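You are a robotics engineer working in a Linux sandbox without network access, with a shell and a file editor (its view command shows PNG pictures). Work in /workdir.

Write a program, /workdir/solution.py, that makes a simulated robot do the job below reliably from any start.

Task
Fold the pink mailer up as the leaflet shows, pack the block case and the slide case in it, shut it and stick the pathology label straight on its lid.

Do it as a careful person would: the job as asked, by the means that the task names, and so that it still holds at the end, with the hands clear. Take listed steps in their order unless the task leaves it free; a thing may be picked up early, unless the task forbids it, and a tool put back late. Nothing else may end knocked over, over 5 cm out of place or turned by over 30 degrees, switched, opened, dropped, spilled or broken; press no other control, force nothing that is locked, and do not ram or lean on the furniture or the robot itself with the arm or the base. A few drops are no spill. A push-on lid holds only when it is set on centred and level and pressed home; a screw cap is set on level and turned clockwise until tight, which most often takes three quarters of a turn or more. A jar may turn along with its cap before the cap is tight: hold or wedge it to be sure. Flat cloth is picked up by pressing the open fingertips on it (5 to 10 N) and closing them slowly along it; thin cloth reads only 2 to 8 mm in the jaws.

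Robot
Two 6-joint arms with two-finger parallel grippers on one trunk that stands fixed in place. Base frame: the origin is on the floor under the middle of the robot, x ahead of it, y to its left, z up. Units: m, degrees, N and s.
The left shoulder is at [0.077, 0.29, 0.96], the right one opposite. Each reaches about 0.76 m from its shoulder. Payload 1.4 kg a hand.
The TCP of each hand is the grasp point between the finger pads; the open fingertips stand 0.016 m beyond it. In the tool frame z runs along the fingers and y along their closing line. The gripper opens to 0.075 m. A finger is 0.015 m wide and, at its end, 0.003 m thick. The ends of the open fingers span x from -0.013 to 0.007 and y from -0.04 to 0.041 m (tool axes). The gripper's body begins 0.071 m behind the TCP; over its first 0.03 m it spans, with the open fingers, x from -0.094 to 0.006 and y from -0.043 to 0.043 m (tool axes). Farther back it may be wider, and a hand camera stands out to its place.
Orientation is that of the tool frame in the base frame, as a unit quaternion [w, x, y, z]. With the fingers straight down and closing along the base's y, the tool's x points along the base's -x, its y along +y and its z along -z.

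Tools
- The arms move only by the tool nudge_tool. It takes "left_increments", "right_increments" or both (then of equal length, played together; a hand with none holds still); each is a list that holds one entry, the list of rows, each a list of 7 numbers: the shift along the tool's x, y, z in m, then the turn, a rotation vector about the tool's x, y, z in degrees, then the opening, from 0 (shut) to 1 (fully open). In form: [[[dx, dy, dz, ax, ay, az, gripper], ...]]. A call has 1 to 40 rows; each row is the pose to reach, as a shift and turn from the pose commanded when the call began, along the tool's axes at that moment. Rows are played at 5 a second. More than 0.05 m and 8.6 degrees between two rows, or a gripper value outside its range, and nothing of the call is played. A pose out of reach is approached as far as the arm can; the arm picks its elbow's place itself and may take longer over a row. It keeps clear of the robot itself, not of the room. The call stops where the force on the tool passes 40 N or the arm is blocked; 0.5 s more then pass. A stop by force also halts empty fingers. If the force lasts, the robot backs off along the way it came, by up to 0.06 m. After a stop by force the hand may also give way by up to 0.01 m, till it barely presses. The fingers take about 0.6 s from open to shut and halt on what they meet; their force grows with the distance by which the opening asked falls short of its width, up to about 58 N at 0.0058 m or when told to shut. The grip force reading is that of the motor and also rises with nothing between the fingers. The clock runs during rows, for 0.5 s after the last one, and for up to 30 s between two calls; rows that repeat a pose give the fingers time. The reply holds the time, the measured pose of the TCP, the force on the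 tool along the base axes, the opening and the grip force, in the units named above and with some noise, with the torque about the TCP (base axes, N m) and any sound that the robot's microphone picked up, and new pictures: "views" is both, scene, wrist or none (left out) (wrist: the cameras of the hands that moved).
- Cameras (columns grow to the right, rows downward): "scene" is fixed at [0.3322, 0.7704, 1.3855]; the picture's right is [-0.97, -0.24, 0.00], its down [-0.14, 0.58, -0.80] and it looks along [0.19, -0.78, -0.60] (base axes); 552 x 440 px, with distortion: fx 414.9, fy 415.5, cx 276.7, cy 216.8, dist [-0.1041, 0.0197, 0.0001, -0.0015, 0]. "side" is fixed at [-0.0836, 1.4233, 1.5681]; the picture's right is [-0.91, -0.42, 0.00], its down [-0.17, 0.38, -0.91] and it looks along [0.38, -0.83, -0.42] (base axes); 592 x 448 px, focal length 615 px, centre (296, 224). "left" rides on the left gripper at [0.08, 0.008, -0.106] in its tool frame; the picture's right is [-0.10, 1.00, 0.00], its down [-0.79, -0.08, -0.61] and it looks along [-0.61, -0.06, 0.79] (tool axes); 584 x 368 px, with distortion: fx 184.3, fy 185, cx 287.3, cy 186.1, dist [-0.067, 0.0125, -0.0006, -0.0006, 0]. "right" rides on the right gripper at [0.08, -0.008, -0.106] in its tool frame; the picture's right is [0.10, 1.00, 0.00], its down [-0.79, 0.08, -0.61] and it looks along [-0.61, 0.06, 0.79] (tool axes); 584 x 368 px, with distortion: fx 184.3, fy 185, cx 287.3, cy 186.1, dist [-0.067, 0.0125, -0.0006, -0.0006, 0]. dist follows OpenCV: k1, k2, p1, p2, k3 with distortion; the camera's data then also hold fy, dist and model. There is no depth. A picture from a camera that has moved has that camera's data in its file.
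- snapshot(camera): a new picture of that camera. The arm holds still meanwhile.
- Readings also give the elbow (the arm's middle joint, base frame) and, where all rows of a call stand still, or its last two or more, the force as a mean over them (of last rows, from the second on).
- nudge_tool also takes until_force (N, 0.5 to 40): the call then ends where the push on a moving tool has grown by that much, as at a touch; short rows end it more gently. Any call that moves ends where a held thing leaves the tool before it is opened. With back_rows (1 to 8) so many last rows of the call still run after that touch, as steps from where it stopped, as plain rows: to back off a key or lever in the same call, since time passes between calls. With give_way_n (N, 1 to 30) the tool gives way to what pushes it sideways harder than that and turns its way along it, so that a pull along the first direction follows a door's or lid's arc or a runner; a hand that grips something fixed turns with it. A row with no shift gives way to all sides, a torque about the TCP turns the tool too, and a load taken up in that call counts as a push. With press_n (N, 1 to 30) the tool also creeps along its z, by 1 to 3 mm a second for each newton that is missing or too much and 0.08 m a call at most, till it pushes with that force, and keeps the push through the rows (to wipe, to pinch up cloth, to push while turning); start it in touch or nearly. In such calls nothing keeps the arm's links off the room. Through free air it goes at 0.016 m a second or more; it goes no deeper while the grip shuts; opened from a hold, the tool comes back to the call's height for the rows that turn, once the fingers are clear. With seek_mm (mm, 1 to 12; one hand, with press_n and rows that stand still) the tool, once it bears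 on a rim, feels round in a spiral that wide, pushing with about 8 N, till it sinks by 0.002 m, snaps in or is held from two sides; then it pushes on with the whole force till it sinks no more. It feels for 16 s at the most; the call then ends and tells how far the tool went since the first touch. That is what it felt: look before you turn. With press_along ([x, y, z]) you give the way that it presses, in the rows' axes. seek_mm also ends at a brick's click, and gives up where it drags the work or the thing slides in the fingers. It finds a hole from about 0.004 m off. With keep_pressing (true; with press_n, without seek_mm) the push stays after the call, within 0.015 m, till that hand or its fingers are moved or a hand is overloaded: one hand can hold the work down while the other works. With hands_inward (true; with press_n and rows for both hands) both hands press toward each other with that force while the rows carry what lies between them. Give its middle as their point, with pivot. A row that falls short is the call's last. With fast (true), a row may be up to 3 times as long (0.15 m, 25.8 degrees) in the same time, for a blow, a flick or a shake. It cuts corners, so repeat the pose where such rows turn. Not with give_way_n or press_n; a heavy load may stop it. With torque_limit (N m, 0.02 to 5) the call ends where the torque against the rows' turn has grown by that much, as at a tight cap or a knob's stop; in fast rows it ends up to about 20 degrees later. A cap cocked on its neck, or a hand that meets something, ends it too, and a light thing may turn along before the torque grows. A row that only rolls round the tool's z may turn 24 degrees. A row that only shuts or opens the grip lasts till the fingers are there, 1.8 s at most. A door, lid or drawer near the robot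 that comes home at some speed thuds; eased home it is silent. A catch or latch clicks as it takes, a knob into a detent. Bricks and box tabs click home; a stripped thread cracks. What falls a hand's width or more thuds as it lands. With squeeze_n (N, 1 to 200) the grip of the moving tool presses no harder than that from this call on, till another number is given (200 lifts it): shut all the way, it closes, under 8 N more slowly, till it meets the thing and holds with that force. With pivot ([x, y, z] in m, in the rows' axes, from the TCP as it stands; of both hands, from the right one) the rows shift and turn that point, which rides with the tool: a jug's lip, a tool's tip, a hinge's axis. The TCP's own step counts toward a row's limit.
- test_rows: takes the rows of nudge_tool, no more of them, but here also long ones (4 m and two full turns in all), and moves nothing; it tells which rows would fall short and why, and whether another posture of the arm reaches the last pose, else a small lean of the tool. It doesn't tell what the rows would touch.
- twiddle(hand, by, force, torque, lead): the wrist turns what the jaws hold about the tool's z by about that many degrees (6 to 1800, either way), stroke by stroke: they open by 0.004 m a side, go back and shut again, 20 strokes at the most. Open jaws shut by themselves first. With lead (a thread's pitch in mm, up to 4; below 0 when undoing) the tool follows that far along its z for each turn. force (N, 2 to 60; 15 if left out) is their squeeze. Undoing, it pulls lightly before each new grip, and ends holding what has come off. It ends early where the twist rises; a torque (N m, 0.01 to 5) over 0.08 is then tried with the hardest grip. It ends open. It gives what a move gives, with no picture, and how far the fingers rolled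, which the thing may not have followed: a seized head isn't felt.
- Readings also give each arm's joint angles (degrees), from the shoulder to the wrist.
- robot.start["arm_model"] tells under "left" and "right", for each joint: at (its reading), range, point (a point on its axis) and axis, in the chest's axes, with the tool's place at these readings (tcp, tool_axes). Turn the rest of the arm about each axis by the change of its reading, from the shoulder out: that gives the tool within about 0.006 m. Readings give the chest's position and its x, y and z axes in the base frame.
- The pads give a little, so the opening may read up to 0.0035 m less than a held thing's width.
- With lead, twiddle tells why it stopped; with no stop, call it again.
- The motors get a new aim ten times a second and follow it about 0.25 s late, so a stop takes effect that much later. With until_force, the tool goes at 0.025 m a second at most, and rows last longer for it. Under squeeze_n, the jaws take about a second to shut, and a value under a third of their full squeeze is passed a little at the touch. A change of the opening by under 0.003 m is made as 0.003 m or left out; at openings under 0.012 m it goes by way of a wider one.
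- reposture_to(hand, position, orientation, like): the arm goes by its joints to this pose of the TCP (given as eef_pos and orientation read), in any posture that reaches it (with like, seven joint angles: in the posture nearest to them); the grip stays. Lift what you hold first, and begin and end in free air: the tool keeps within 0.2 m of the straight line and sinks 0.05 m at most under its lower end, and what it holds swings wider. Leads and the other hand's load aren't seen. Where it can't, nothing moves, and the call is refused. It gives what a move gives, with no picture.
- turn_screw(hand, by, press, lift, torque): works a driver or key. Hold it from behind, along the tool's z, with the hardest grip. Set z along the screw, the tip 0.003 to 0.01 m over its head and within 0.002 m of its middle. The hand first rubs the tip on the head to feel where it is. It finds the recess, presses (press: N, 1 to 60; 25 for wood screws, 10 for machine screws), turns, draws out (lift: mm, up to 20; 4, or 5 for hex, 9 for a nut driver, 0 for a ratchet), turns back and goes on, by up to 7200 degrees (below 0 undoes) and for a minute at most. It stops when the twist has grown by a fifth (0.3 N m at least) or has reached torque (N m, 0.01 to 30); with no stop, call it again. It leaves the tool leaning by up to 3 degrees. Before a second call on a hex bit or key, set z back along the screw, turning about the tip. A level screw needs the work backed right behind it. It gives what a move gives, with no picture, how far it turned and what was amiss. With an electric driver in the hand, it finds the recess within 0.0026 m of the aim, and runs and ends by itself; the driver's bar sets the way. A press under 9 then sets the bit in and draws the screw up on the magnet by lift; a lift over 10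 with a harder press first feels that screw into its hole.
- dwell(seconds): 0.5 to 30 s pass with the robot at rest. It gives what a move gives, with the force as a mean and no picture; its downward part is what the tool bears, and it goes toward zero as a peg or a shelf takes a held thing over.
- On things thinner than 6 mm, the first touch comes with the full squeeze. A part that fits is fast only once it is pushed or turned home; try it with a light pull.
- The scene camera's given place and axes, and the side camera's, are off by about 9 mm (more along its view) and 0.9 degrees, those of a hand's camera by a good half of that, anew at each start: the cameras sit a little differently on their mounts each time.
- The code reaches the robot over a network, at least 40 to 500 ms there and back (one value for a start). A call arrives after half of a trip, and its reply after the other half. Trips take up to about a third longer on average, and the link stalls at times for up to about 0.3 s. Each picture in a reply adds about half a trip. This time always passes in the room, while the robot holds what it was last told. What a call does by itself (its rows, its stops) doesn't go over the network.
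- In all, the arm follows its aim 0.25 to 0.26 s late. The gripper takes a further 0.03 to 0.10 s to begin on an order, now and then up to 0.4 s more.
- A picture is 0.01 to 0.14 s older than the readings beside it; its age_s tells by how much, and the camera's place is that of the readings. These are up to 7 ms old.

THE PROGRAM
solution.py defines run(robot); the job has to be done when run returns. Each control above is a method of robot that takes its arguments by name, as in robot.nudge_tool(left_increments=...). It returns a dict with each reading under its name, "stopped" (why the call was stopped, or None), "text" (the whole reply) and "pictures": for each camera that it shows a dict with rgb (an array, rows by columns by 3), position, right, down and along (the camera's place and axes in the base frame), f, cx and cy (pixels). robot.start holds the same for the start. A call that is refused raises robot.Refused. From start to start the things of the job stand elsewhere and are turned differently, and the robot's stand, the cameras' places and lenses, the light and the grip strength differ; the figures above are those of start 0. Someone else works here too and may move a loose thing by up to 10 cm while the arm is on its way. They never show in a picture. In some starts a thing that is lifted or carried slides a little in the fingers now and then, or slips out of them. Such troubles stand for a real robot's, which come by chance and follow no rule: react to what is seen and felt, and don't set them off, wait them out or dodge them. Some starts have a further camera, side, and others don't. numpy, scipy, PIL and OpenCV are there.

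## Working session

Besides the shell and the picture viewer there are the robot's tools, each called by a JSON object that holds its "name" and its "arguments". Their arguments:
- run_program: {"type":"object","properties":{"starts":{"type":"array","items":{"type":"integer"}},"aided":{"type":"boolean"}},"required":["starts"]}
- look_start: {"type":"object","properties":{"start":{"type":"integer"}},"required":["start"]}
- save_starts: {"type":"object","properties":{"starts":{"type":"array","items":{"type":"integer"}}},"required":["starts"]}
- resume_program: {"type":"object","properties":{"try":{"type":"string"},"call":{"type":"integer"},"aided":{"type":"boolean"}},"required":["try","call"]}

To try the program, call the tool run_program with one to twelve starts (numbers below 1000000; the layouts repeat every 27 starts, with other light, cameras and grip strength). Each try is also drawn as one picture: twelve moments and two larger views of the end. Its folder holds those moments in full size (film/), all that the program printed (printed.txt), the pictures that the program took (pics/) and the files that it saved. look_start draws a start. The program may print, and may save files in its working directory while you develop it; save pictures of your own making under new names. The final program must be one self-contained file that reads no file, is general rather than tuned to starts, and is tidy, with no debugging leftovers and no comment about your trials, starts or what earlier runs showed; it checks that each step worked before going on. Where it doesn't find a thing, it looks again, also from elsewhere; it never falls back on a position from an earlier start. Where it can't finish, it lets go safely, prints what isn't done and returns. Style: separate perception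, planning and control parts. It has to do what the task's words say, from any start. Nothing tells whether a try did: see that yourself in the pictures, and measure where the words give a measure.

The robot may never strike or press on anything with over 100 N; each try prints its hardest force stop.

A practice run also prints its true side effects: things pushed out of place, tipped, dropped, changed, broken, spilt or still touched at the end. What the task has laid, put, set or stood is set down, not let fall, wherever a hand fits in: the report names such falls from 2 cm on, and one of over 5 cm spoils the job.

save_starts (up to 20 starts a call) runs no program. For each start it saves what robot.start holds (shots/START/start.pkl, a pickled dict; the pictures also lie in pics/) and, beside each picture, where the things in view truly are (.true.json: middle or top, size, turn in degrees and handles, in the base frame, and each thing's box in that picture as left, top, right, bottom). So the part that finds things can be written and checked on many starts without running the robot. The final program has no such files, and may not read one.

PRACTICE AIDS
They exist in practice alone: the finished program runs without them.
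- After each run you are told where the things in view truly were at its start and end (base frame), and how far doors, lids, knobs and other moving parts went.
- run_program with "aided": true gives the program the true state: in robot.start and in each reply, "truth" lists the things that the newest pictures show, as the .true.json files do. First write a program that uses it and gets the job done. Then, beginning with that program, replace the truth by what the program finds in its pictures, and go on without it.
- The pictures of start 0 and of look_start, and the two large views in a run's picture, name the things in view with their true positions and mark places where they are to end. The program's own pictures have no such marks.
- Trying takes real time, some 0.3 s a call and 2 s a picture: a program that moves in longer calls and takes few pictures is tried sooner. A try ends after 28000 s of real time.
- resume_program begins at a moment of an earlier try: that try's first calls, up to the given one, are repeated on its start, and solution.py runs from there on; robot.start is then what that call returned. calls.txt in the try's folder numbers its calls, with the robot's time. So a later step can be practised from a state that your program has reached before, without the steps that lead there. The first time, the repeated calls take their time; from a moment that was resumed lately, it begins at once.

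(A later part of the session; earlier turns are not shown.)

```bash
cd /workdir; cat src/f_skills.py
```

```text
# ----------------------------------------------------------------------------------------------
# Skills
# ----------------------------------------------------------------------------------------------

# Ways to hold a camera, each as (back, inward, spin), and for the survey with the fingertips' place.
SURVEY_VIEWS = (((0, 0, 0), (300, -130, 990)), ((15, 35, -55), (420, -70, 930)), ((10, 10, 90), (480, -250, 950)))
STUDY_VIEWS = (((0, 30, 0), (-30, -60, 70)), ((0, 10, 90), (0, -90, 70)), ((45, 10, 30), (-40, -40, 90)),
               ((15, 15, -60), (30, -110, 80)), ((10, 40, 60), (-30, -120, 100)))
LOW_VIEWS = ((15, 25, 20), (25, 35, 45), (5, 15, 0), (15, 45, 0), (30, 10, -20), (35, 45, 20))
SIDE_VIEWS = ((40, 35, 0), (30, 50, 30), (45, 15, 0), (55, 45, 0))
TOP_VIEWS = ((5, 10, 90), (12, 20, 70), (15, 0, 0), (20, 30, 45))


class Skills:
    """What the hands and cameras can do, and what is known of the things."""

    def __init__(self, robot):
        self.arms = Arms(robot)
        self.eyes = Eyes(self.arms)
        self.planner = Planner(self.arms)
        self.mailer = Mailer(flat_pose(450, 100, SQUARE, TABLE))
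        self.table = None
        self.things = {}

    def turned(self, rotation):
        return self.mailer.place[:3, :3] @ rotation

    def travel(self, hand, goal, gap, then=(), load=NO_LOAD):
        self.arms.move(**{hand: self.planner.route(hand, goal, gap, self.mailer, load) + [*then]})

    def park(self, hand):
        self.travel(hand, PARK[hand], self.arms[hand].gap)

    def make_way(self, hand, tool):
        """Park the other hand if it is idle and in the way of a pose."""
        other = self.planner.stance(OTHER[hand])
        if not other.force.any() and min(Stance(self.arms[hand], shifted(tool, rise * Z)).room_beside(other) for rise in (0, 40)) < 20:
            self.park(OTHER[hand])

    def let_up(self, hand):
        self.arms.move(hold=0, **{hand: [Way(force=NO_FORCE, rows=2), Way(shifted(self.arms[hand].goal, 25 * Z))]})

    def let_go(self, hand, gap, away=None):
        """Ease off, open the jaws and leave, along the fingers unless told otherwise."""
        goal = self.arms[hand].goal
        ends = (backed_off(goal, 45) if away is None else shifted(goal, away), shifted(goal, 30 * Z))
        end = next((end for end in ends if joint_room(hand, end) > -3), goal)
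        self.arms.move(hold=0, **{hand: [Way(force=NO_FORCE, rows=2), Way(gap=gap, rows=1), Way(rows=1), Way(end, step=14)]})

    def rise(self, hand, ways, height=30):
        """Play some ways and leave upward."""
        last = [self.arms[hand].goal, *(way.tool for way in ways if way.tool is not None)][-1]
        self.arms.move(hold=0, **{hand: [*ways, Way(shifted(last, height * Z), force=NO_FORCE)]})

    def withdraw(self):
        """Let go of whatever is touched and bring both hands to rest."""
        for hand, arm in self.arms.items():
            if arm.force.any() or self.mailer.distance(apply(arm.tool, hand_cloud(arm.width))) < 15:
                with suppress(Failure):
                    self.let_go(hand, max(arm.gap, 20))
        for hand in (*HANDS, HANDS[0]):
            with suppress(Failure):
                self.park(hand)

    def visit(self, hand, tools):
        """Bring a hand to each of some poses that it can get to."""
        for tool in tools:
            with suppress(Failure):
                if joint_room(hand, tool) > 3:
                    self.make_way(hand, tool)
                    if self.planner.room(Stance(self.arms[hand], tool, self.arms[hand].gap), self.mailer) > 8:
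                        self.travel(hand, tool, self.arms[hand].gap)
                        yield

    def pictures_from(self, views, origin):
        pictures = []
        for hand, sign in SIDES.items():
            tools = [reaching(facing(hand, *view), origin + np.multiply(tip, (1, sign, 1))) for view, tip in views]
            for _ in self.visit(hand, tools):
                pictures += self.eyes.take(hand)
            self.park(hand)
        return pictures

    def survey(self):
        """Find the blank, the free room on the table and the other things."""
        self.withdraw()
        for origin in ((0, 40, 0), (-30, 90, -30), (30, -20, 30)):
            pictures = self.pictures_from(SURVEY_VIEWS, np.array(origin))
            blank = self.eyes.calibrate(pictures, find_mailer(pictures, self.mailer, 280, 180))
            if blank:
                self.mailer, self.survey_pictures = blank, pictures
                return self.map_table()
        raise Failure('the mailer was not found')

    def map_table(self):
        self.table = Table(self.survey_pictures)
        for name in SIZES:
            self.note(name, find_thing(self.survey_pictures, name, self.mailer.place[2, 3] + HEIGHTS[name]))

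    def study(self):
        """Look at the blank closely from many sides, to learn where the fingertips truly are."""
        pictures = self.pictures_from(STUDY_VIEWS, self.mailer.place[:3, 3])
        blank = self.eyes.calibrate(pictures, self.mailer)
        if not blank:
            raise Failure('the pictures of the blank disagree')
        self.mailer = blank
        self.map_table()

    def note(self, name, place):
        if place is not None:
            self.things[name] = place
            self.planner.avoid(name, place)

    def glance(self, hands=HANDS, unsure=()):
        """See the mailer from where the hands are. Returns whether that worked."""
        seen = track_mailer(self.eyes.take(*hands), self.mailer, unsure)
        self.mailer = seen or self.mailer
        return seen is not None

    def look(self, hand, expected=()):
        """See where the mailer stands and whether some creases are folded as expected."""
        self.mailer = self.mailer.folded(dict(expected))
        middles = [self.mailer.point(name, *PANELS[name].outline.mean(0)) for name in ('floor', *expected)]
        views, distance = (SIDE_VIEWS, 310) if self.mailer.angles['back'] > 40 else (LOW_VIEWS, 240)
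        tools = [viewpoint(facing(hand, *view), np.mean(middles, 0), distance) for view in views]
        if not any(self.glance(unsure=list(expected)) for _ in self.visit(hand, tools)):
            raise Failure('the mailer is not to be seen')

    def spot(self, name, hand='right'):
        """Look for a case or the label: from where the hand is, where it was, and then all about."""
        z = self.mailer.place[2, 3] + HEIGHTS[name]
        targets = [place[:3, 3] for key, place in self.things.items() if key == name]
        targets += [np.array([x, y, z]) for x, y in ((500, -200), (630, -230), (450, -50), (450, -340))]
        tools = [viewpoint(facing(hand, *view), target, 250) for view in ((20, 0, 0), (10, 10, 90)) for target in targets]
        for _ in chain([None], self.visit(hand, tools)):
            place = find_thing(self.eyes.take(hand), name, z)
            if place is not None:
                self.note(name, place)
                return place
        raise Failure(f'the {name} was not found')

    def hover(self, name, above, gap, hand='right'):
        """Go to a pose that is given in a thing's frame, until it is seen to stay where it was."""
        place = self.things[name] if name in self.things else self.spot(name)
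        for _ in range(3):
            self.travel(hand, place @ above(place), gap)
            before, place = place, self.spot(name)
            if apart(place @ above(place), self.arms[hand].tool)[0] < 14:
                return place
        raise Failure(f'the {name} does not stay in place')

    def fit_beside(self, hand, holders, touching, works, enough=14):
        """An option of the other hand's work, and a stance for this hand, that leave each other room.

        works gives the scenes of that work for each of its options."""
        stances = {option: [Stance(self.arms[OTHER[hand]], *scene.way[:3]) for scene in scenes]
                   for option, scenes in works.items()}

        def trial(option, holder):
            yield self.planner.room(holder, self.mailer, Stance(self.arms[OTHER[hand]], PARK[OTHER[hand]]), touching)
            for worker, (_, mailer, touched) in zip(stances[option], works[option]):
                yield self.planner.room(worker, mailer, holder, touched)
                yield self.planner.room(holder, mailer, worker, touching)

        option, holder = self.planner.choose(product(works, holders), trial, enough)
        self.make_way(hand, holder.tool)
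        return option, holder

    def approach(self, hand, tool, gap):
        """Bring a hand close to the mailer that nothing holds, and see that it still stands where it did."""
        self.travel(hand, tool, gap)
        seen = track_mailer(self.eyes.take(*HANDS), self.mailer, ())
        if seen is not None and max(apart(seen.place, self.mailer.place)) > 7:
            self.mailer = seen
            raise Failure('the mailer has moved')

    def hold_down(self, hand, spots, force, works, backs=(0, 15, -15), enough=14):
        """Press the mailer on the table with shut fingers. Returns an option of works that leaves room."""
        sign, arm = SIDES[hand], self.arms[hand]
        holders = [Stance(self.arms[hand], reaching(self.turned(aim(back, -sign * inward, sign * spin)),
                                         apply(self.mailer.place, (*spot, CARD))), 0.0, -force * Z)
                   for spot, back, inward, spin in product(spots, backs, (30, 42, 18, 52), (0, 45, 90))]
        holders.sort(key=lambda holder: max(apart(arm.goal, holder.tool)) >= 8)
        option, holder = self.fit_beside(hand, holders, FLAT_HELD, works, enough)
        if arm.force.any():
            if max(apart(arm.goal, holder.tool)) < 8:
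                self.arms.move(**{hand: [Way(force=holder.force, rows=2)]})
                return option
            self.let_up(hand)
        self.approach(hand, shifted(holder.tool, 18 * Z), 0.0)
        self.arms.move(**{hand: [Way(holder.tool, step=7), Way(force=holder.force, rows=3)]})
        return option

    def hold_floor(self, hand, force, works, enough=14):
        return self.hold_down(hand, [(x * SIDES[hand], 24) for x in (25, 50)], force, works, enough=enough)

    def hold_rim(self, hand, works):
        """Press the box on the table by a side wall's top, with the rubber edge of the inner finger."""
        sign, gap = SIDES[hand], 24.0
        holders = [Stance(self.arms[hand], reaching(self.turned(aim(back, -sign * inward)), apply(self.mailer.place, (78.5 * sign, y, RIM)),
                                         (6, sign * gap / 2, 16)), gap, -26 * Z)
                   for y, back, inward in product((-25, -10), (10, 20), (30, 38, 24))]
        touching = [f'{hand} {part}' for part in ('outer', 'top', 'inner', 'front ear', 'back ear', 'wing')]
        option, holder = self.fit_beside(hand, holders, touching, works)
        self.approach(hand, backed_off(holder.tool, 25), gap)
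        self.arms.move(**{hand: [Way(shifted(holder.tool, 5 * Z), step=7)]})
        self.arms.settle(hand)
        self.arms.move(**{hand: [Way(shifted(holder.tool, -3 * Z), rows=3)]})
        self.arms.move(**{hand: [Way(holder.tool, force=holder.force, rows=5)]})
        return option

    def hold_wall(self, hand, works):
        """Hold the box by its front wall. Returns an option of works that leaves room."""
        sign, arm = SIDES[hand], self.arms[hand]
        holders = [self.planner.stance(hand)] if arm.force.any() else [
            Stance(self.arms[hand], self.pinch_way(self.mailer, 'front', (x * sign, -104), aim(0, -sign * inward, spin * sign)).tool,
                   0.0, -14 * Z) for x, inward, spin in product((42, 52), (30, 42, 18), (90, -90))]
        option, holder = self.fit_beside(hand, holders, ('front',), works)
        if not arm.force.any():
            self.approach(hand, shifted(holder.tool, 40 * Z), 26.0)
            self.arms.move(**{hand: [Way(holder.tool, step=10)]})
            self.arms.settle(hand)
            self.arms.move(**{hand: [Way(gap=0.0, rows=1), Way(rows=1), Way(force=holder.force, rows=2)]})
        return option

    def catch(self, hand, swing, push, angle):
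        """Take a flat flap's edge on a finger's pad, from the table, and bend the flap up."""
        arm, length, line = self.arms[hand], swing.length, swing.outward + swing.skew
        self.travel(hand, swing.tool(length + 6, 18), swing.gap, then=[
            Way(swing.tool(length + 6, 5), step=8), Way(swing.tool(length + 6, 0), force=-3 * Z, rows=3)])
        table = swing.tip(arm.tool)[1]
        swing.foot = swing.foot + table * Z
        self.arms.move(**{hand: [Way(swing.tool(length, 0), force=-3 * Z - 2 * line, rows=3),
                                 Way(force=-3 * Z - push * line, rows=3)]})
        self.arms.move(**{hand: [swing.way(1, inward=push, load=0.3)._replace(rows=3),
                                 swing.way(6, inward=push)._replace(rows=3), swing.way(22, inward=push, step=4),
                                 swing.way((22 + angle) / 2, inward=push), swing.way(angle, inward=push)]})
        rest = rest_angle(angle)
        return [swing.way((angle + rest) / 2, inward=push / 2, load=0.5), swing.way(rest, load=0),
                Way(swing.tool(length + 6, length * sin(rest) + 2), step=9)]

    def pinch_way(self, mailer, name, spot, rotation, force=NO_FORCE, step=8):
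        return Way(reaching(self.turned(rotation), mailer.point(name, *spot), PAD), 0.0, force, step)

    def bend(self, hand, swing, depth, angle, end, stride=22):
        """Follow a fold's arc, pushing the harder the more the finger lags. Returns the angle reached."""
        arm, load = self.arms[hand], 1.0
        for _ in range(int((end - angle) / stride) + 3):
            target = min(angle + stride, end)
            self.arms.move(hold=0, **{hand: [swing.rolling(a, depth, load=load) for a in ((angle + target) / 2, target)]})
            lag = wrap(swing.bearing(arm.goal) - swing.bearing(arm.tool))
            angle, load = target - lag, np.clip(load + 0.02 * lag, 0.7, 2.6)
            if angle > end - 4:
                break
        return angle

    def push_over(self, hand, swings, hold, depth, angle, seconds):
        """Fold a raised flap to an angle, hold it there for a while, and see how far it springs back."""
        name, rest = swings[0].name, rest_angle(angle)
        start = self.mailer.angles[name]
        swing = hold(works={swing: [swing.scene(swing.rolling(a, depth), a) for a in (angle, (angle + start) / 2, start)]
                            for swing in swings})
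        behind = shifted(swing.rolling(start, depth).tool, 12 * swing.outward)
        self.travel(hand, backed_off(behind, depth + 15), 0.0, then=[
            Way(behind, step=10), swing.rolling(start, depth, load=0.2), swing.rolling(start + 15, depth, load=0.6)])
        self.bend(hand, swing, depth, start + 15, angle)
        self.arms.wait(seconds)
        back = [swing.rolling(a, depth, step=10, load=load)
                for a, load in zip(np.linspace(angle, rest - 6, 4)[1:], (0.6, 0.2, 0))]
        self.arms.move(**{hand: back + [Way(backed_off(back[-1].tool, 35))]})
        self.look(hand, {name: rest + 8})

    def follow(self, hand, parts):
        """Play the parts of a path, and after each make up for the force that was misjudged."""
        arm, extra = self.arms[hand], NO_FORCE
        for ways in parts:
            self.arms.move(hold=0, **{hand: [way._replace(force=way.force + extra) for way in ways]})
            extra = np.clip(extra + 0.5 * TIP_STIFFNESS * (apply(arm.goal, TIP) - apply(arm.tool, TIP)), -4, 4)
```

```bash
cd /workdir; cat src/c_ctl.py; grep -n "^ *33[89]\|^ *34[0-9]\|^ *35[0-3]" runs/059_start20/calls.txt | cut -c1-400
```

```text
# ----------------------------------------------------------------------------------------------
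# Control
# ----------------------------------------------------------------------------------------------

# A place on a path: the tool's true pose, the gap of the jaws, the force that the tips are to
# exert, and the mm per row or the number of rows in which to get there. None keeps what was.
Way = namedtuple('Way', 'tool gap force step rows', defaults=(None, None, None, 20.0, None))
NO_FORCE = np.zeros(3)


def read_tool(reply, hand):
    w, x, y, z = reply[f'{hand}_orientation']
    return pose(Rotation.from_quat([x, y, z, w]).as_matrix(), np.multiply(reply[f'{hand}_eef_pos'], 1000))


class Arm:
    """One arm's readings, its last orders and what is known of its errors."""

    def __init__(self, hand, reply):
        self.hand = hand
        self.offsets = np.zeros(6)
        self.read(reply)
        self.restart(read_tool(reply, hand))
        self.gap = self.width

    def read(self, reply):
        self.joints = solve(self.hand, read_tool(reply, self.hand))
        self.width = reply[f'{self.hand}_grip_width'] * 1000
        self.grip = reply[f'{self.hand}_grip_force']
        self.felt = np.array(reply[f'{self.hand}_ft_force'])

    def restart(self, command):
        self.command, self.goal, self.force, self.lead = command, self.tool, NO_FORCE, np.zeros(6)

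    def correct(self, offsets):
        """Take on a better estimate of how the joints stand off their readings."""
        self.offsets = offsets
        self.goal = self.tool

    @property
    def tool(self):
        return forward(self.hand, self.joints + self.offsets)

    def expand(self, ways):
        """One (tool, gap, force) for each row."""
        rows, (tool, gap, force) = [], (self.goal, self.gap, self.force)
        for way in ways:
            end = [old if new is None else new for old, new in zip((tool, gap, force), way)]
            distance, angle = apart(tool, end[0])
            count = way.rows or max(1, int(np.ceil(max(distance / way.step, angle / 7))))
            for share in np.arange(1, count + 1) / count:
                rows.append((blend(tool, end[0], share), gap + (end[1] - gap) * share,
                             force + (end[2] - force) * share))
            tool, gap, force = end
        return rows

    def commands(self, rows):
        """The poses to order so that the soft, sticking joints follow the rows."""
        if self.force.any():
            joints, lead = solve(self.hand, self.goal) - self.offsets, self.lead
        else:
            joints = self.joints
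            lead = np.clip(solve(self.hand, self.command) - joints, -JOINT_PLAY, JOINT_PLAY)
        commands = []
        for tool, gap, force in rows:
            if joint_room(self.hand, tool) < -6:
                raise Failure(f'a pose is out of the {self.hand} arm\'s reach')
            true = solve(self.hand, tool)
            lead = np.clip(lead + 10 * (true - self.offsets - joints), -JOINT_PLAY, JOINT_PLAY)
            joints = true - self.offsets
            aim = joints + lead
            if force.any():
                aim = aim + yielding(self.hand, true, force)
            commands.append((forward(self.hand, np.clip(aim, *(JOINT_RANGE + (0.5, -0.5)).T)), gap))
        (self.goal, self.gap, self.force), self.lead = rows[-1], lead
        return commands


class Arms(dict):
    """Moves both arms along paths."""

    def __init__(self, robot):
        super().__init__({hand: Arm(hand, robot.start) for hand in HANDS})
        self.robot = robot
        self.heard = ''

    def take(self, reply):
        for arm in self.values():
            arm.read(reply)
        self.heard += reply['text']
        return reply

    def move(self, hold=1, options=None, **paths):
        plans = {hand: self[hand].expand(ways) for hand, ways in paths.items()}
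        count = max(map(len, plans.values())) + hold
        plans = {hand: self[hand].commands(rows + rows[-1:] * (count - len(rows)))
                 for hand, rows in plans.items()}
        rows = self.shortened(plans)
        for _ in range(len(rows) // 40 + 6):
            if not rows:
                return
            played = self.play(rows[:40], options or {})
            rows = rows[played:]
            rows = rows and self.shortened({hand: [row[hand] for row in rows] for hand in plans})
        raise Failure('a move was stopped again and again')

    def shortened(self, plans):
        """Rows for all hands that move, split where a step would be too long."""
        rows, last = [], {hand: self[hand].command for hand in plans}
        for steps in zip(*plans.values()):
            row = dict(zip(plans, steps))
            lengths = [apart(last[hand], row[hand][0]) for hand in row]
            parts = int(max(max(distance / 48, angle / 8.4) for distance, angle in lengths)) + 1
            rows += [{hand: (blend(last[hand], tool, (part + 1) / parts), gap) for hand, (tool, gap) in row.items()}
                     for part in range(parts)]
            last = {hand: row[hand][0] for hand in row}
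        return rows

    def play(self, rows, options):
        """Make one call. Returns how many rows are done with; card that slips off a finger stops it early."""
        increments = {}
        for hand in rows[0]:
            start = inverse(self[hand].command)
            increments[f'{hand}_increments'] = [[
                [*map(float, to_twist(start @ tool) / (1000, 1000, 1000, 1, 1, 1)),
                 float(np.clip(gap / STROKE, 0, 1))] for tool, gap in (row[hand] for row in rows)]]
            self[hand].command = rows[-1][hand][0]
        reply = self.take(self.robot.nudge_tool(**increments, **options))
        slipped = re.search(r'row (\d+).*held thing left', reply['stopped'] or '')
        short = [1000 * float(metres) for metres in re.findall(r'short by ([\d.]+) m', reply['text'])]
        if reply['stopped'] or short:
            for hand in rows[0]:
                self[hand].command = read_tool(reply, hand)
        if slipped:
            return int(slipped[1]) - 1
        if reply['stopped'] or max(short, default=0) > 12:
            for hand in rows[0]:
                self[hand].restart(self[hand].command)
            raise Failure(f'a move was cut short: {reply["stopped"] or "out of reach"}')
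        return len(rows)

    def jaws(self, hand, gap, rows=2, **options):
        """Open or shut the jaws and leave the arm as it is."""
        self[hand].gap = gap
        self.play([{hand: (self[hand].command, gap)}] * rows, options)

    def settle(self, *hands, within=2.5):
        """Repeat the goal until the readings agree with it."""
        for _ in range(2):
            off = [hand for hand in hands if
                   np.linalg.norm(apply(self[hand].tool, TIP) - apply(self[hand].goal, TIP)) > within]
            if not off:
                break
            self.move(**{hand: [Way()] for hand in off})

    def wait(self, seconds):
        self.take(self.robot.dwell(seconds=seconds))


338:338 641.8 s snapshot
339:339 644.4 s nudge_tool
340:340 645.4 s nudge_tool
341:341 645.7 s snapshot
342:342 648.3 s nudge_tool
343:343 648.6 s snapshot
344:344 650.4 s nudge_tool
345:345 650.7 s snapshot
346:346 652.5 s nudge_tool
347:347 652.8 s snapshot
348:348 656.2 s nudge_tool
349:349 659.9 s nudge_tool
350:350 660.2 s snapshot
351:351 660.7 s snapshot
352:352 665.3 s nudge_tool
353:353 665.6 s snapshot
```

```bash
cd /workdir; cat src/h.py; sed -n 236,250p src/g_job.py; ls runs/059_start20 | head -30
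```

```text
# ---------------- development harness ----------------
import pickle, os, sys, copy, signal, time, traceback
def _alarm(*a): raise SystemExit('WATCHDOG')
signal.signal(signal.SIGALRM,_alarm)
np.set_printoptions(precision=1, suppress=True, linewidth=170)
TRUTH_NAME={n:'pink mailer '+{'front':'front wall','back':'back wall','tuck':'tuck flap'}.get(n,n.replace('outer','outer wall').replace('inner','inner wall').replace(' top',' wall top').replace(' wing',' lid wing')) for n in CREASES}
SHORT={n:{'front':'F','back':'B','lid':'Lid','tuck':'Tk'}.get(n,''.join(w[0] for w in n.split()).upper()) for n in CREASES}
LOG=open('log.txt','w',buffering=1); SPY=JOB=None; STOP_AT=None; TWEAK={}
def log(*a): print(*a,file=LOG)
def vec(v,f='%.1f'): return '['+' '.join(f%x for x in v)+']'
def angs(a,fresh=None): return ' '.join('%s=%.0f%s'%(SHORT[n],v,'' if fresh is None or n in fresh else '?') for n,v in a.items() if abs(v)>2.5)
Arm.told=0
class Spy:
    def __init__(s,robot):
        global SPY; SPY=s
        s.r=robot; s.start=robot.start; signal.alarm(300); s.Refused=robot.Refused; s.n=0; s.truth={}; s.angles=dict.fromkeys(CREASES,0.); s.fresh=set(); s.time=0; s.note(robot.start)
        if RESUME: s.start=dict(s.start,pictures={h:robot.snapshot(camera=h)['pictures'][h] for h in HANDS})
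    def note(s,r):
        s.time=r.get('time',s.time)
        if 'left_ft_force' in r: s.last=r
        for t in r.get('truth') or ():
            s.truth[t['name']]=t
            for n in CREASES:
                if t['name']==TRUTH_NAME[n]: s.angles[n]=t['now']; s.fresh.add(n)
    def __getattr__(s,name):
        f=getattr(s.r,name)
        def call(**k):
            if name!='snapshot': s.fresh=set()
            signal.alarm(1500); r=f(**k); s.n+=1; s.note(r); signal.alarm(300)
            if s.n>4000: raise SystemExit('TOO MANY CALLS')
            for l in r['text'].split('\n'):
                if l and name!='snapshot' and not l.startswith(('left_','right_','chest','time','left joints','right joints','truth')): log('   >>',s.n,l[:160])
            return r
        return call
    def place(s,name='pink mailer'):
        t=s.truth.get('pathology label' if name=='label' else name)
        return t and flat_pose(t['centre'][0]*1e3,t['centre'][1]*1e3,t['yaw'],740 if name=='pink mailer' else t['centre'][2]*1e3-t['size'][2]*500)
    def news(s):
        t=s.truth.get('pink mailer'); old=s.__dict__.setdefault('told',{}); o=[]
        if not t: return ''
        p=np.r_[np.multiply(t['centre'][:2],1e3),t['yaw']*2,t['tilt']*2]
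        if abs(p-old.get('p',1e9)).max()>2.5: old['p']=p; o.append('M(%.0f %.0f|%g t%g)'%(*p[:2],t['yaw'],t['tilt']))
        for n in CREASES:
            if n in s.fresh and abs(s.angles[n]-old.get(n,0))>2.5: old[n]=s.angles[n]; o.append('%s=%.0f'%(SHORT[n],s.angles[n]))
        return ' '.join(o)
    def text(s):
        t=s.truth.get('pink mailer')
        return t and 'M(%.0f %.0f %.0f|%g t%g) '%(*np.multiply(t['centre'],1e3)-(0,0,740),t['yaw'],t['tilt'])+angs(s.angles,s.fresh)
def wrapm(cls,name):
    def deco(g):
        if cls is None: f=globals()[name]; globals()[name]=lambda *a,**k:g(f,*a,**k)
        else: f=getattr(cls,name); setattr(cls,name,lambda *a,**k:g(f,*a,**k))
    return deco
def caller():
    return '<'.join([f.name for f in traceback.extract_stack()[::-1] if f.name[0] not in '<_' and f.name not in('caller','move','attempt','work','run','call')][:3])
@wrapm(Arms,'move')
def _move(f,A,*a,**k):
    f(A,*a,**k); Bi=inverse(JOB.mailer.place); o=[]
    for h in HANDS:
        if h in k or A[h].force.any() and np.linalg.norm(A[h].tool[:3,3]-A[h].told)>1.5:
            A[h].told=A[h].tool[:3,3]; p=apply(Bi@A[h].tool,TIP); o.append('%s%s e%s F%s w%.1f'%(h[0].upper(),vec(p,'%.0f'),vec(p-apply(Bi@A[h].goal,TIP)),vec(Bi[:3,:3]@A[h].felt,'%.0f'),A[h].width)+(' g%.0f'%A[h].grip if A[h].grip>3 else ''))
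    who=caller()
    if any(w in who for w in TWEAK.get('peek',())) and not any(w in who for w in ('visit','park','settle')):
        for c in TWEAK.get('cams',['scene']): SPY.snapshot(camera=c)
        o.append('|| '+SPY.news())
    log('  ',SPY.n,who.rsplit('<',1)[0] if who.count('<')>1 else who,*o)
@wrapm(Planner,'rooms')
def _rooms(f,P,*a):
    r=f(P,*a)
    if min(r)<min(getattr(P,'why',[1e9])): P.why=np.round(r)
    return r
@wrapm(Planner,'choose')
def _choose(f,P,options,trial,*a,**k):
    seen=[]
    def t(*o):
        P.why=[1e9]; seen.append([o,None,False])
        for r in trial(*o): seen[-1][1]=P.why; yield r
        seen[-1][2]=True
    try: return f(P,options,t,*a,**k)
    finally:
        pr=lambda o:[x if np.size(x)<4 else '.' for x in o if not hasattr(x,'tool')]
        if os.environ.get('WHY'):
            for o,w,_ in seen[:40]: log('        ',pr(o),w)
        done=[x for x in seen if x[2]]
        if done: log('   choose %.0f'%min(done[-1][1]),caller(),len(seen),pr(done[-1][0]),done[-1][1])
def rel(a,b): d=inverse(b)@a; return vec(d[:3,3])+'%.1f'%yaw_of(d)
def pack_pic(p): return dict(hand=p.hand,joints=p.joints,slack=p.slack,rgb=np.uint8(np.clip(p.rgb+.5,0,255)),blocked=np.packbits(p.blocked>.5),offsets=p.camera.arm.offsets,error=p.camera.error,given=p.camera.given,focal=p.camera.focal)
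def dump(kind,pictures,**k):
    if 'FAKE' in globals(): return
    os.makedirs('looks',exist_ok=True); i=len(os.listdir('looks'))
    pickle.dump(dict(kind=kind,n=SPY.n,pics=[pack_pic(p) for p in pictures],truth=SPY.truth,true_angles=SPY.angles,fresh=SPY.fresh,**k),open('looks/%03d.pkl'%i,'wb')); return i
@wrapm(None,'fit')
def _fit(f,*a,**k):
    global LAST_FIT; LAST_FIT=f(*a,**k); return LAST_FIT
LAST_FIT=Fit(0,0,0)
@wrapm(None,'track_mailer')
def _track(f,pictures,mailer,unsure):
    t=time.process_time(); m=f(pictures,mailer,unsure); i=dump('mailer',pictures,place=mailer.place,angles=mailer.angles,unsure=unsure,seen=m and (m.place,m.angles))
    log(' SEE#%s %.2f %.0fs'%(i,LAST_FIT.support,time.process_time()-t),'NONE' if m is None else vec(place_of(m))+' moved'+rel(m.place,mailer.place)+' '+angs(m.angles))
    if SPY.truth and m:
        d={n:m.angles[n]-SPY.angles[n] for n in SPY.fresh}; log('   true',SPY.text(),'| err',rel(m.place,SPY.place()),'!!' if max(map(abs,d.values()),default=0)>7 else '',angs(d))
    return m
@wrapm(None,'find_thing')
def _thing(f,pictures,name,z):
    p=f(pictures,name,z); i=dump('thing',pictures,name=name,z=z,seen=p); t=SPY.place(name)
    log(' THING#%s'%i,name,'%.2f'%LAST_FIT.support,'NONE' if p is None else vec(p[:3,3])+'%.1f'%yaw_of(p)+(' err'+rel(p,t) if t is not None else '')); return p
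@wrapm(None,'fit_thing')
def _fthing(f,pictures,name,place,*a):
    p=f(pictures,name,place,*a)
    if 'find_thing' not in caller(): log(' HELD#%s'%dump('held',pictures,name=name,place=place,seen=p),name,'%.2f'%LAST_FIT.support,'NONE' if p is None else rel(p,place))
    return p
@wrapm(Eyes,'calibrate')
def _cal(f,E,pictures,blank):
    m=f(E,pictures,blank); i=dump('cal',pictures,place=blank.place,seen=m and (m.place,m.angles))
    log(' CAL#%s'%i,'%d/%d'%(len(E.series[-1][1]) if m else 0,len(pictures)),'NONE' if m is None else vec(place_of(m))+('err'+rel(m.place,SPY.place()) if SPY.truth else '')+' strain'+vec([abs(p.jitter/JOINT_SLACK).max() for p in pictures]),*[vec(E.arms[h].offsets)+vec(E[h].error) for h in HANDS]); return m
@wrapm(Failure,'__init__')
def _fail(f,e,*a): f(e,*a); log(' FAILURE',*a,caller())
def state(job):
    return dict(n=SPY.n,arms={h:job.arms[h].__dict__ for h in HANDS},mailer=(job.mailer.place,job.mailer.angles),table=job.table.__dict__,things=job.things,done=job.done,obstacles=job.planner.obstacles,
        cams={h:(job.eyes[h].error,job.eyes[h].gains,job.eyes[h].given) for h in HANDS},series=len(job.eyes.series),angles=SPY.angles,truth=SPY.truth)
@wrapm(Job,'attempt')
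def _attempt(f,job,action,creases):
    name=next(job.steps())[0]
    if STOP_AT and any(w in name for w in STOP_AT): pickle.dump(state(job),open('ck_%d.pkl'%SPY.n,'wb')); log('== stop at call',SPY.n); raise SystemExit
    log('==',name,'| call',SPY.n,'%.0fs'%SPY.time); pickle.dump(state(job),open('ck_%d.pkl'%SPY.n,'wb'))
    f(job,action,creases)
@wrapm(Job,'__init__')
def _init(f,job,robot):
    global JOB; f(job,robot); JOB=job
def restore(job,path):
    d=pickle.load(open('/workdir/runs/'+path+'.pkl','rb')); SPY.n=TWEAK.get('n',d['n']); SPY.angles=d['angles']; SPY.truth=d['truth']
    job.mailer=Mailer(*d['mailer']); job.table=Table.__new__(Table); job.table.__dict__=d['table']; job.things=d['things']; job.done=d['done']; job.planner.obstacles=d['obstacles']; job.eyes.series=[None]*d['series']; job.survey=lambda:None
    for h in HANDS:
        job.arms[h].__dict__.update(d['arms'][h]); job.eyes[h].error,job.eyes[h].gains,job.eyes[h].given=d['cams'][h]
        if 'FAKE' in globals(): FAKE.cmd[h]=job.arms[h].command; FAKE.nudge_tool(**{h+'_increments':[[[0]*6+[job.arms[h].gap/75]]]})
RESUME=None; _run=run
def run(robot):
    if RESUME: wrapm(Job,'__init__')(lambda f,job,r:(f(job,r),restore(job,RESUME))[0])
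    try: _run(Spy(robot))
    except SystemExit as e: log('EXIT',e)
    except Exception: log(traceback.format_exc()); print(traceback.format_exc()[-600:])
    log('== end call',SPY.n,'%.0fs'%SPY.time,SPY.text())
        raise Failure(f'the {hand} side wall does not lock')

    def close_right(self):
        """Hold the back wall up with the left hand while the right side is rolled over its ear."""
        if not any(self.raise_back() for _ in range(3)):
            raise Failure('the back wall does not come up')
        self.let_go('right', self.arms['right'].gap + 26 * (self.mailer.angles['right outer'] > 14))
        self.look('right', {'back': 86})
        if self.mailer.angles['back'] < 75:
            raise Failure('the back wall has slipped')
        self.close_side('right')
        self.let_go('left', 18, self.turned((-10, -25, 50)))
        self.look('left')

    def close_left(self):
calls.txt
ck_104.pkl
ck_113.pkl
ck_116.pkl
ck_130.pkl
ck_141.pkl
ck_155.pkl
ck_166.pkl
ck_18.pkl
ck_190.pkl
ck_206.pkl
ck_221.pkl
ck_243.pkl
ck_258.pkl
ck_27.pkl
ck_273.pkl
ck_295.pkl
ck_351.pkl
ck_428.pkl
ck_49.pkl
ck_512.pkl
ck_57.pkl
ck_596.pkl
ck_680.pkl
ck_76.pkl
ck_85.pkl
film
film.png
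log.txt
looks
```

```bash
cd /workdir; grep -h ">>" runs/05*/log.txt | sed 's/>> [0-9]* //; s/[0-9.]\+/N/g' | sort | uniq -c | sort -rn | head -20; grep -rh "out of reach\|stopped" runs/0[0-4]*/printed.txt | sed 's/[0-9.]\+/N/g' | cut -c1-220 | sort | uniq -c | sort -rn | head -20; cat dev/fake.py | head -80
```

```text
     34    left hand out of reach, approached as far as the arm can: row N (row N: the arm would meet the robot's body; short by N m and N degrees)
     12    stops so far: N, the hardest at N N
      1    stopped in row N (right hand): the held thing left the tool; the commanded pose is now the measured one
      1    stopped in row N (left hand): the force on the tool passed its limit at N N (the readings are from after the stop); the commanded pose is now the measured one
      1    left hand out of reach, approached as far as the arm can: row N (row N: joint N at its end (N is at the shoulder); short by N m and N degrees)
      1    heard: click
      9    >> N right hand out of reach, approached as far as the arm can: row N (row N: the arm would meet the other arm; short by N m and N degrees)
      7     raise Failure(f'a move was cut short: {reply["stopped"] or "out of reach"}')
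      5 <run_path>NFailure: a move was cut short: out of reach
      3 {'stopped': None, 'text': 'every row is in reach', 'every row is in reach': '', 'pictures': {}}
      2 dict_keys(['stopped', 'text', 'time', 'left_eef_pos', 'left_orientation', 'left_ft_force', 'left_ft_torque', 'left_grip_width', 'left_grip_force', 'left_joint angles', 'left_elbow', 'right_eef_pos', 'right_orientation', 
      1 left hand out of reach, approached as far as the arm can: row N (row N: joint N at its end (N is at the shoulder); short by N m and N degrees)
      1 dict_keys(['stopped', 'text', 'taken', 'pictures'])
      1 <run_path>NFailure: a move was cut short: stopped in row N (right hand): the held thing left the tool; the commanded pose is now the measured one
      1 <run_path>NFailure: a move was cut short: stopped in row N (left hand): the held thing left the tool; the commanded pose is now the measured one
      1    >> N stopped in row N (right hand): the held thing left the tool; the commanded pose is now the measured one
      1    >> N stopped in row N (left hand): the held thing left the tool; the commanded pose is now the measured one
      1    >> N right hand out of reach, approached as far as the arm can: row N (row N: the arm would meet the robot's body; short by N m and N degrees)
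      1    >> N left hand out of reach, approached as far as the arm can: row N (row N: the arm would meet the robot's body; short by N m and N degrees)
# kinematic stand-in for the robot: runs solution.py offline (perception replaced by expectation).  fake.py START  -> /tmp/fake/START/log.txt
import sys,pickle,json,os,numpy as np,cv2
from scipy.spatial.transform import Rotation as R_
N=int(sys.argv[1]); os.makedirs(f'/tmp/fake/{N}',exist_ok=True); os.chdir(f'/tmp/fake/{N}')
G={'__name__':'sol'}; src=open(os.environ.get('SOL','/workdir/solution.py')).read(); i=src.index('# ---------------- development harness'); exec(compile(src[:i],'solution.py','exec'),G)
globals().update({k:v for k,v in G.items() if k[0]!='_' and k!='run'})
T={t['name']:t for c in ('side','scene','left','right') if os.path.exists(f'/workdir/shots/{N}/pics/000_{c}.true.json') for t in json.load(open(f'/workdir/shots/{N}/pics/000_{c}.true.json'))['things']}
tp=lambda t,z:flat_pose(t['centre'][0]*1e3,t['centre'][1]*1e3,t['yaw'],z)
L=tp(T['pathology label'],823); TH={'label':L,'block case':L@pose(turn(Z,0),(0,-100.6,-75)),'slide case':L@pose(turn(Z,0),(0,-172.6,-75))}
for n in CASES:
    if n in T: TH[n]=tp(T[n],748)
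EDGE=json.load(open('/workdir/dev/edges.json'))[str(N)]
def _table(s,pics):
    s.slant,s.near=0,EDGE; loc=apply(inverse(L),np.dstack([GRID,0*GRID[...,0]]))
    free=np.uint8(~((abs(loc[...,0])<82)&(abs(loc[...,1]+51)<162))&(GRID[...,0]<EDGE+450)&(GRID[...,0]>=170))
    s.distances=CELL*(distance_transform_edt(free)-distance_transform_edt(1-free))
Table.__init__=_table
def _cal(E,p,b): E.series.append((0,p)); return Mailer(tp(T['pink mailer'],740)) if len(E.series)==1 else b
Eyes.calibrate=_cal; Eyes.take=lambda s,*h:[]
def _find(p,n,z):
    if abs(z-743)<1: return G['JOB'].mailer.place@pose(turn(Z,-90),(*PLACES[n],3))
    return TH[n]
G.update(find_mailer=lambda p,m,*a:m,track_mailer=lambda p,m,u:m,find_thing=_find,fit_thing=lambda p,n,pl,*a:pl)
exec(compile('\n'*src[:i].count('\n')+src[i:],'solution.py','exec'),G)
class Fake:
    class Refused(Exception): pass
    def __init__(s,n):
        s.start=pickle.load(open(f'/workdir/shots/{n}/start.pkl','rb')); s.start.pop('truth',0); s.r={k:v for k,v in s.start.items() if k!='pictures'}
        s.cmd={h:read_tool(s.start,h) for h in HANDS}; s.r['text']=''; s.r['stopped']=None; s.case=0
    def nudge_tool(s,**k):
        n=max(len(v[0]) for a,v in k.items() if 'incre' in a); worst=1e9
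        for i in range(n):
            worst=min(worst,arms_apart({h:s.cmd[h]@from_twist(np.array(k[h+'_increments'][0][i][:6])*[1e3,1e3,1e3,1,1,1]) if h+'_increments' in k else s.cmd[h] for h in s.cmd}))
        if worst<5: G['log']('   !! arms apart %.0f'%worst)
        if 'squeeze_n' in k: s.case=0 if k['squeeze_n']>100 else .031 if 'block case' in G['JOB'].done else .045
        for h in s.cmd:
            if h+'_increments' in k:
                rows=np.array(k[h+'_increments'][0]); assert len(rows)<=40
                s.cmd[h]=s.cmd[h]@from_twist(rows[-1,:6]*[1e3,1e3,1e3,1,1,1]); arm=G['JOB'].arms[h]
                M=forward(h,solve(h,arm.goal)-arm.offsets); x,y,z,w=R_.from_matrix(M[:3,:3]).as_quat()
                s.r[h+'_eef_pos']=M[:3,3]/1e3; s.r[h+'_orientation']=[w,x,y,z]; s.r[h+'_grip_width']=max(rows[-1,6]*.075,.002,s.case*(h=='right'))
        s.r['time']+=len(rows)*.2+.7; s.r['text']='chest click'; s.r['left_grip_force']=s.r['right_grip_force']=15.; return dict(s.r)
    def dwell(s,seconds): s.r['time']+=seconds; return dict(s.r)
    def snapshot(s,camera): return dict(truth=list(T.values()),text='',stopped=None,pictures={camera:s.start['pictures'].get(camera)})
G['FAKE']=f=Fake(N); G['run'](f)
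```

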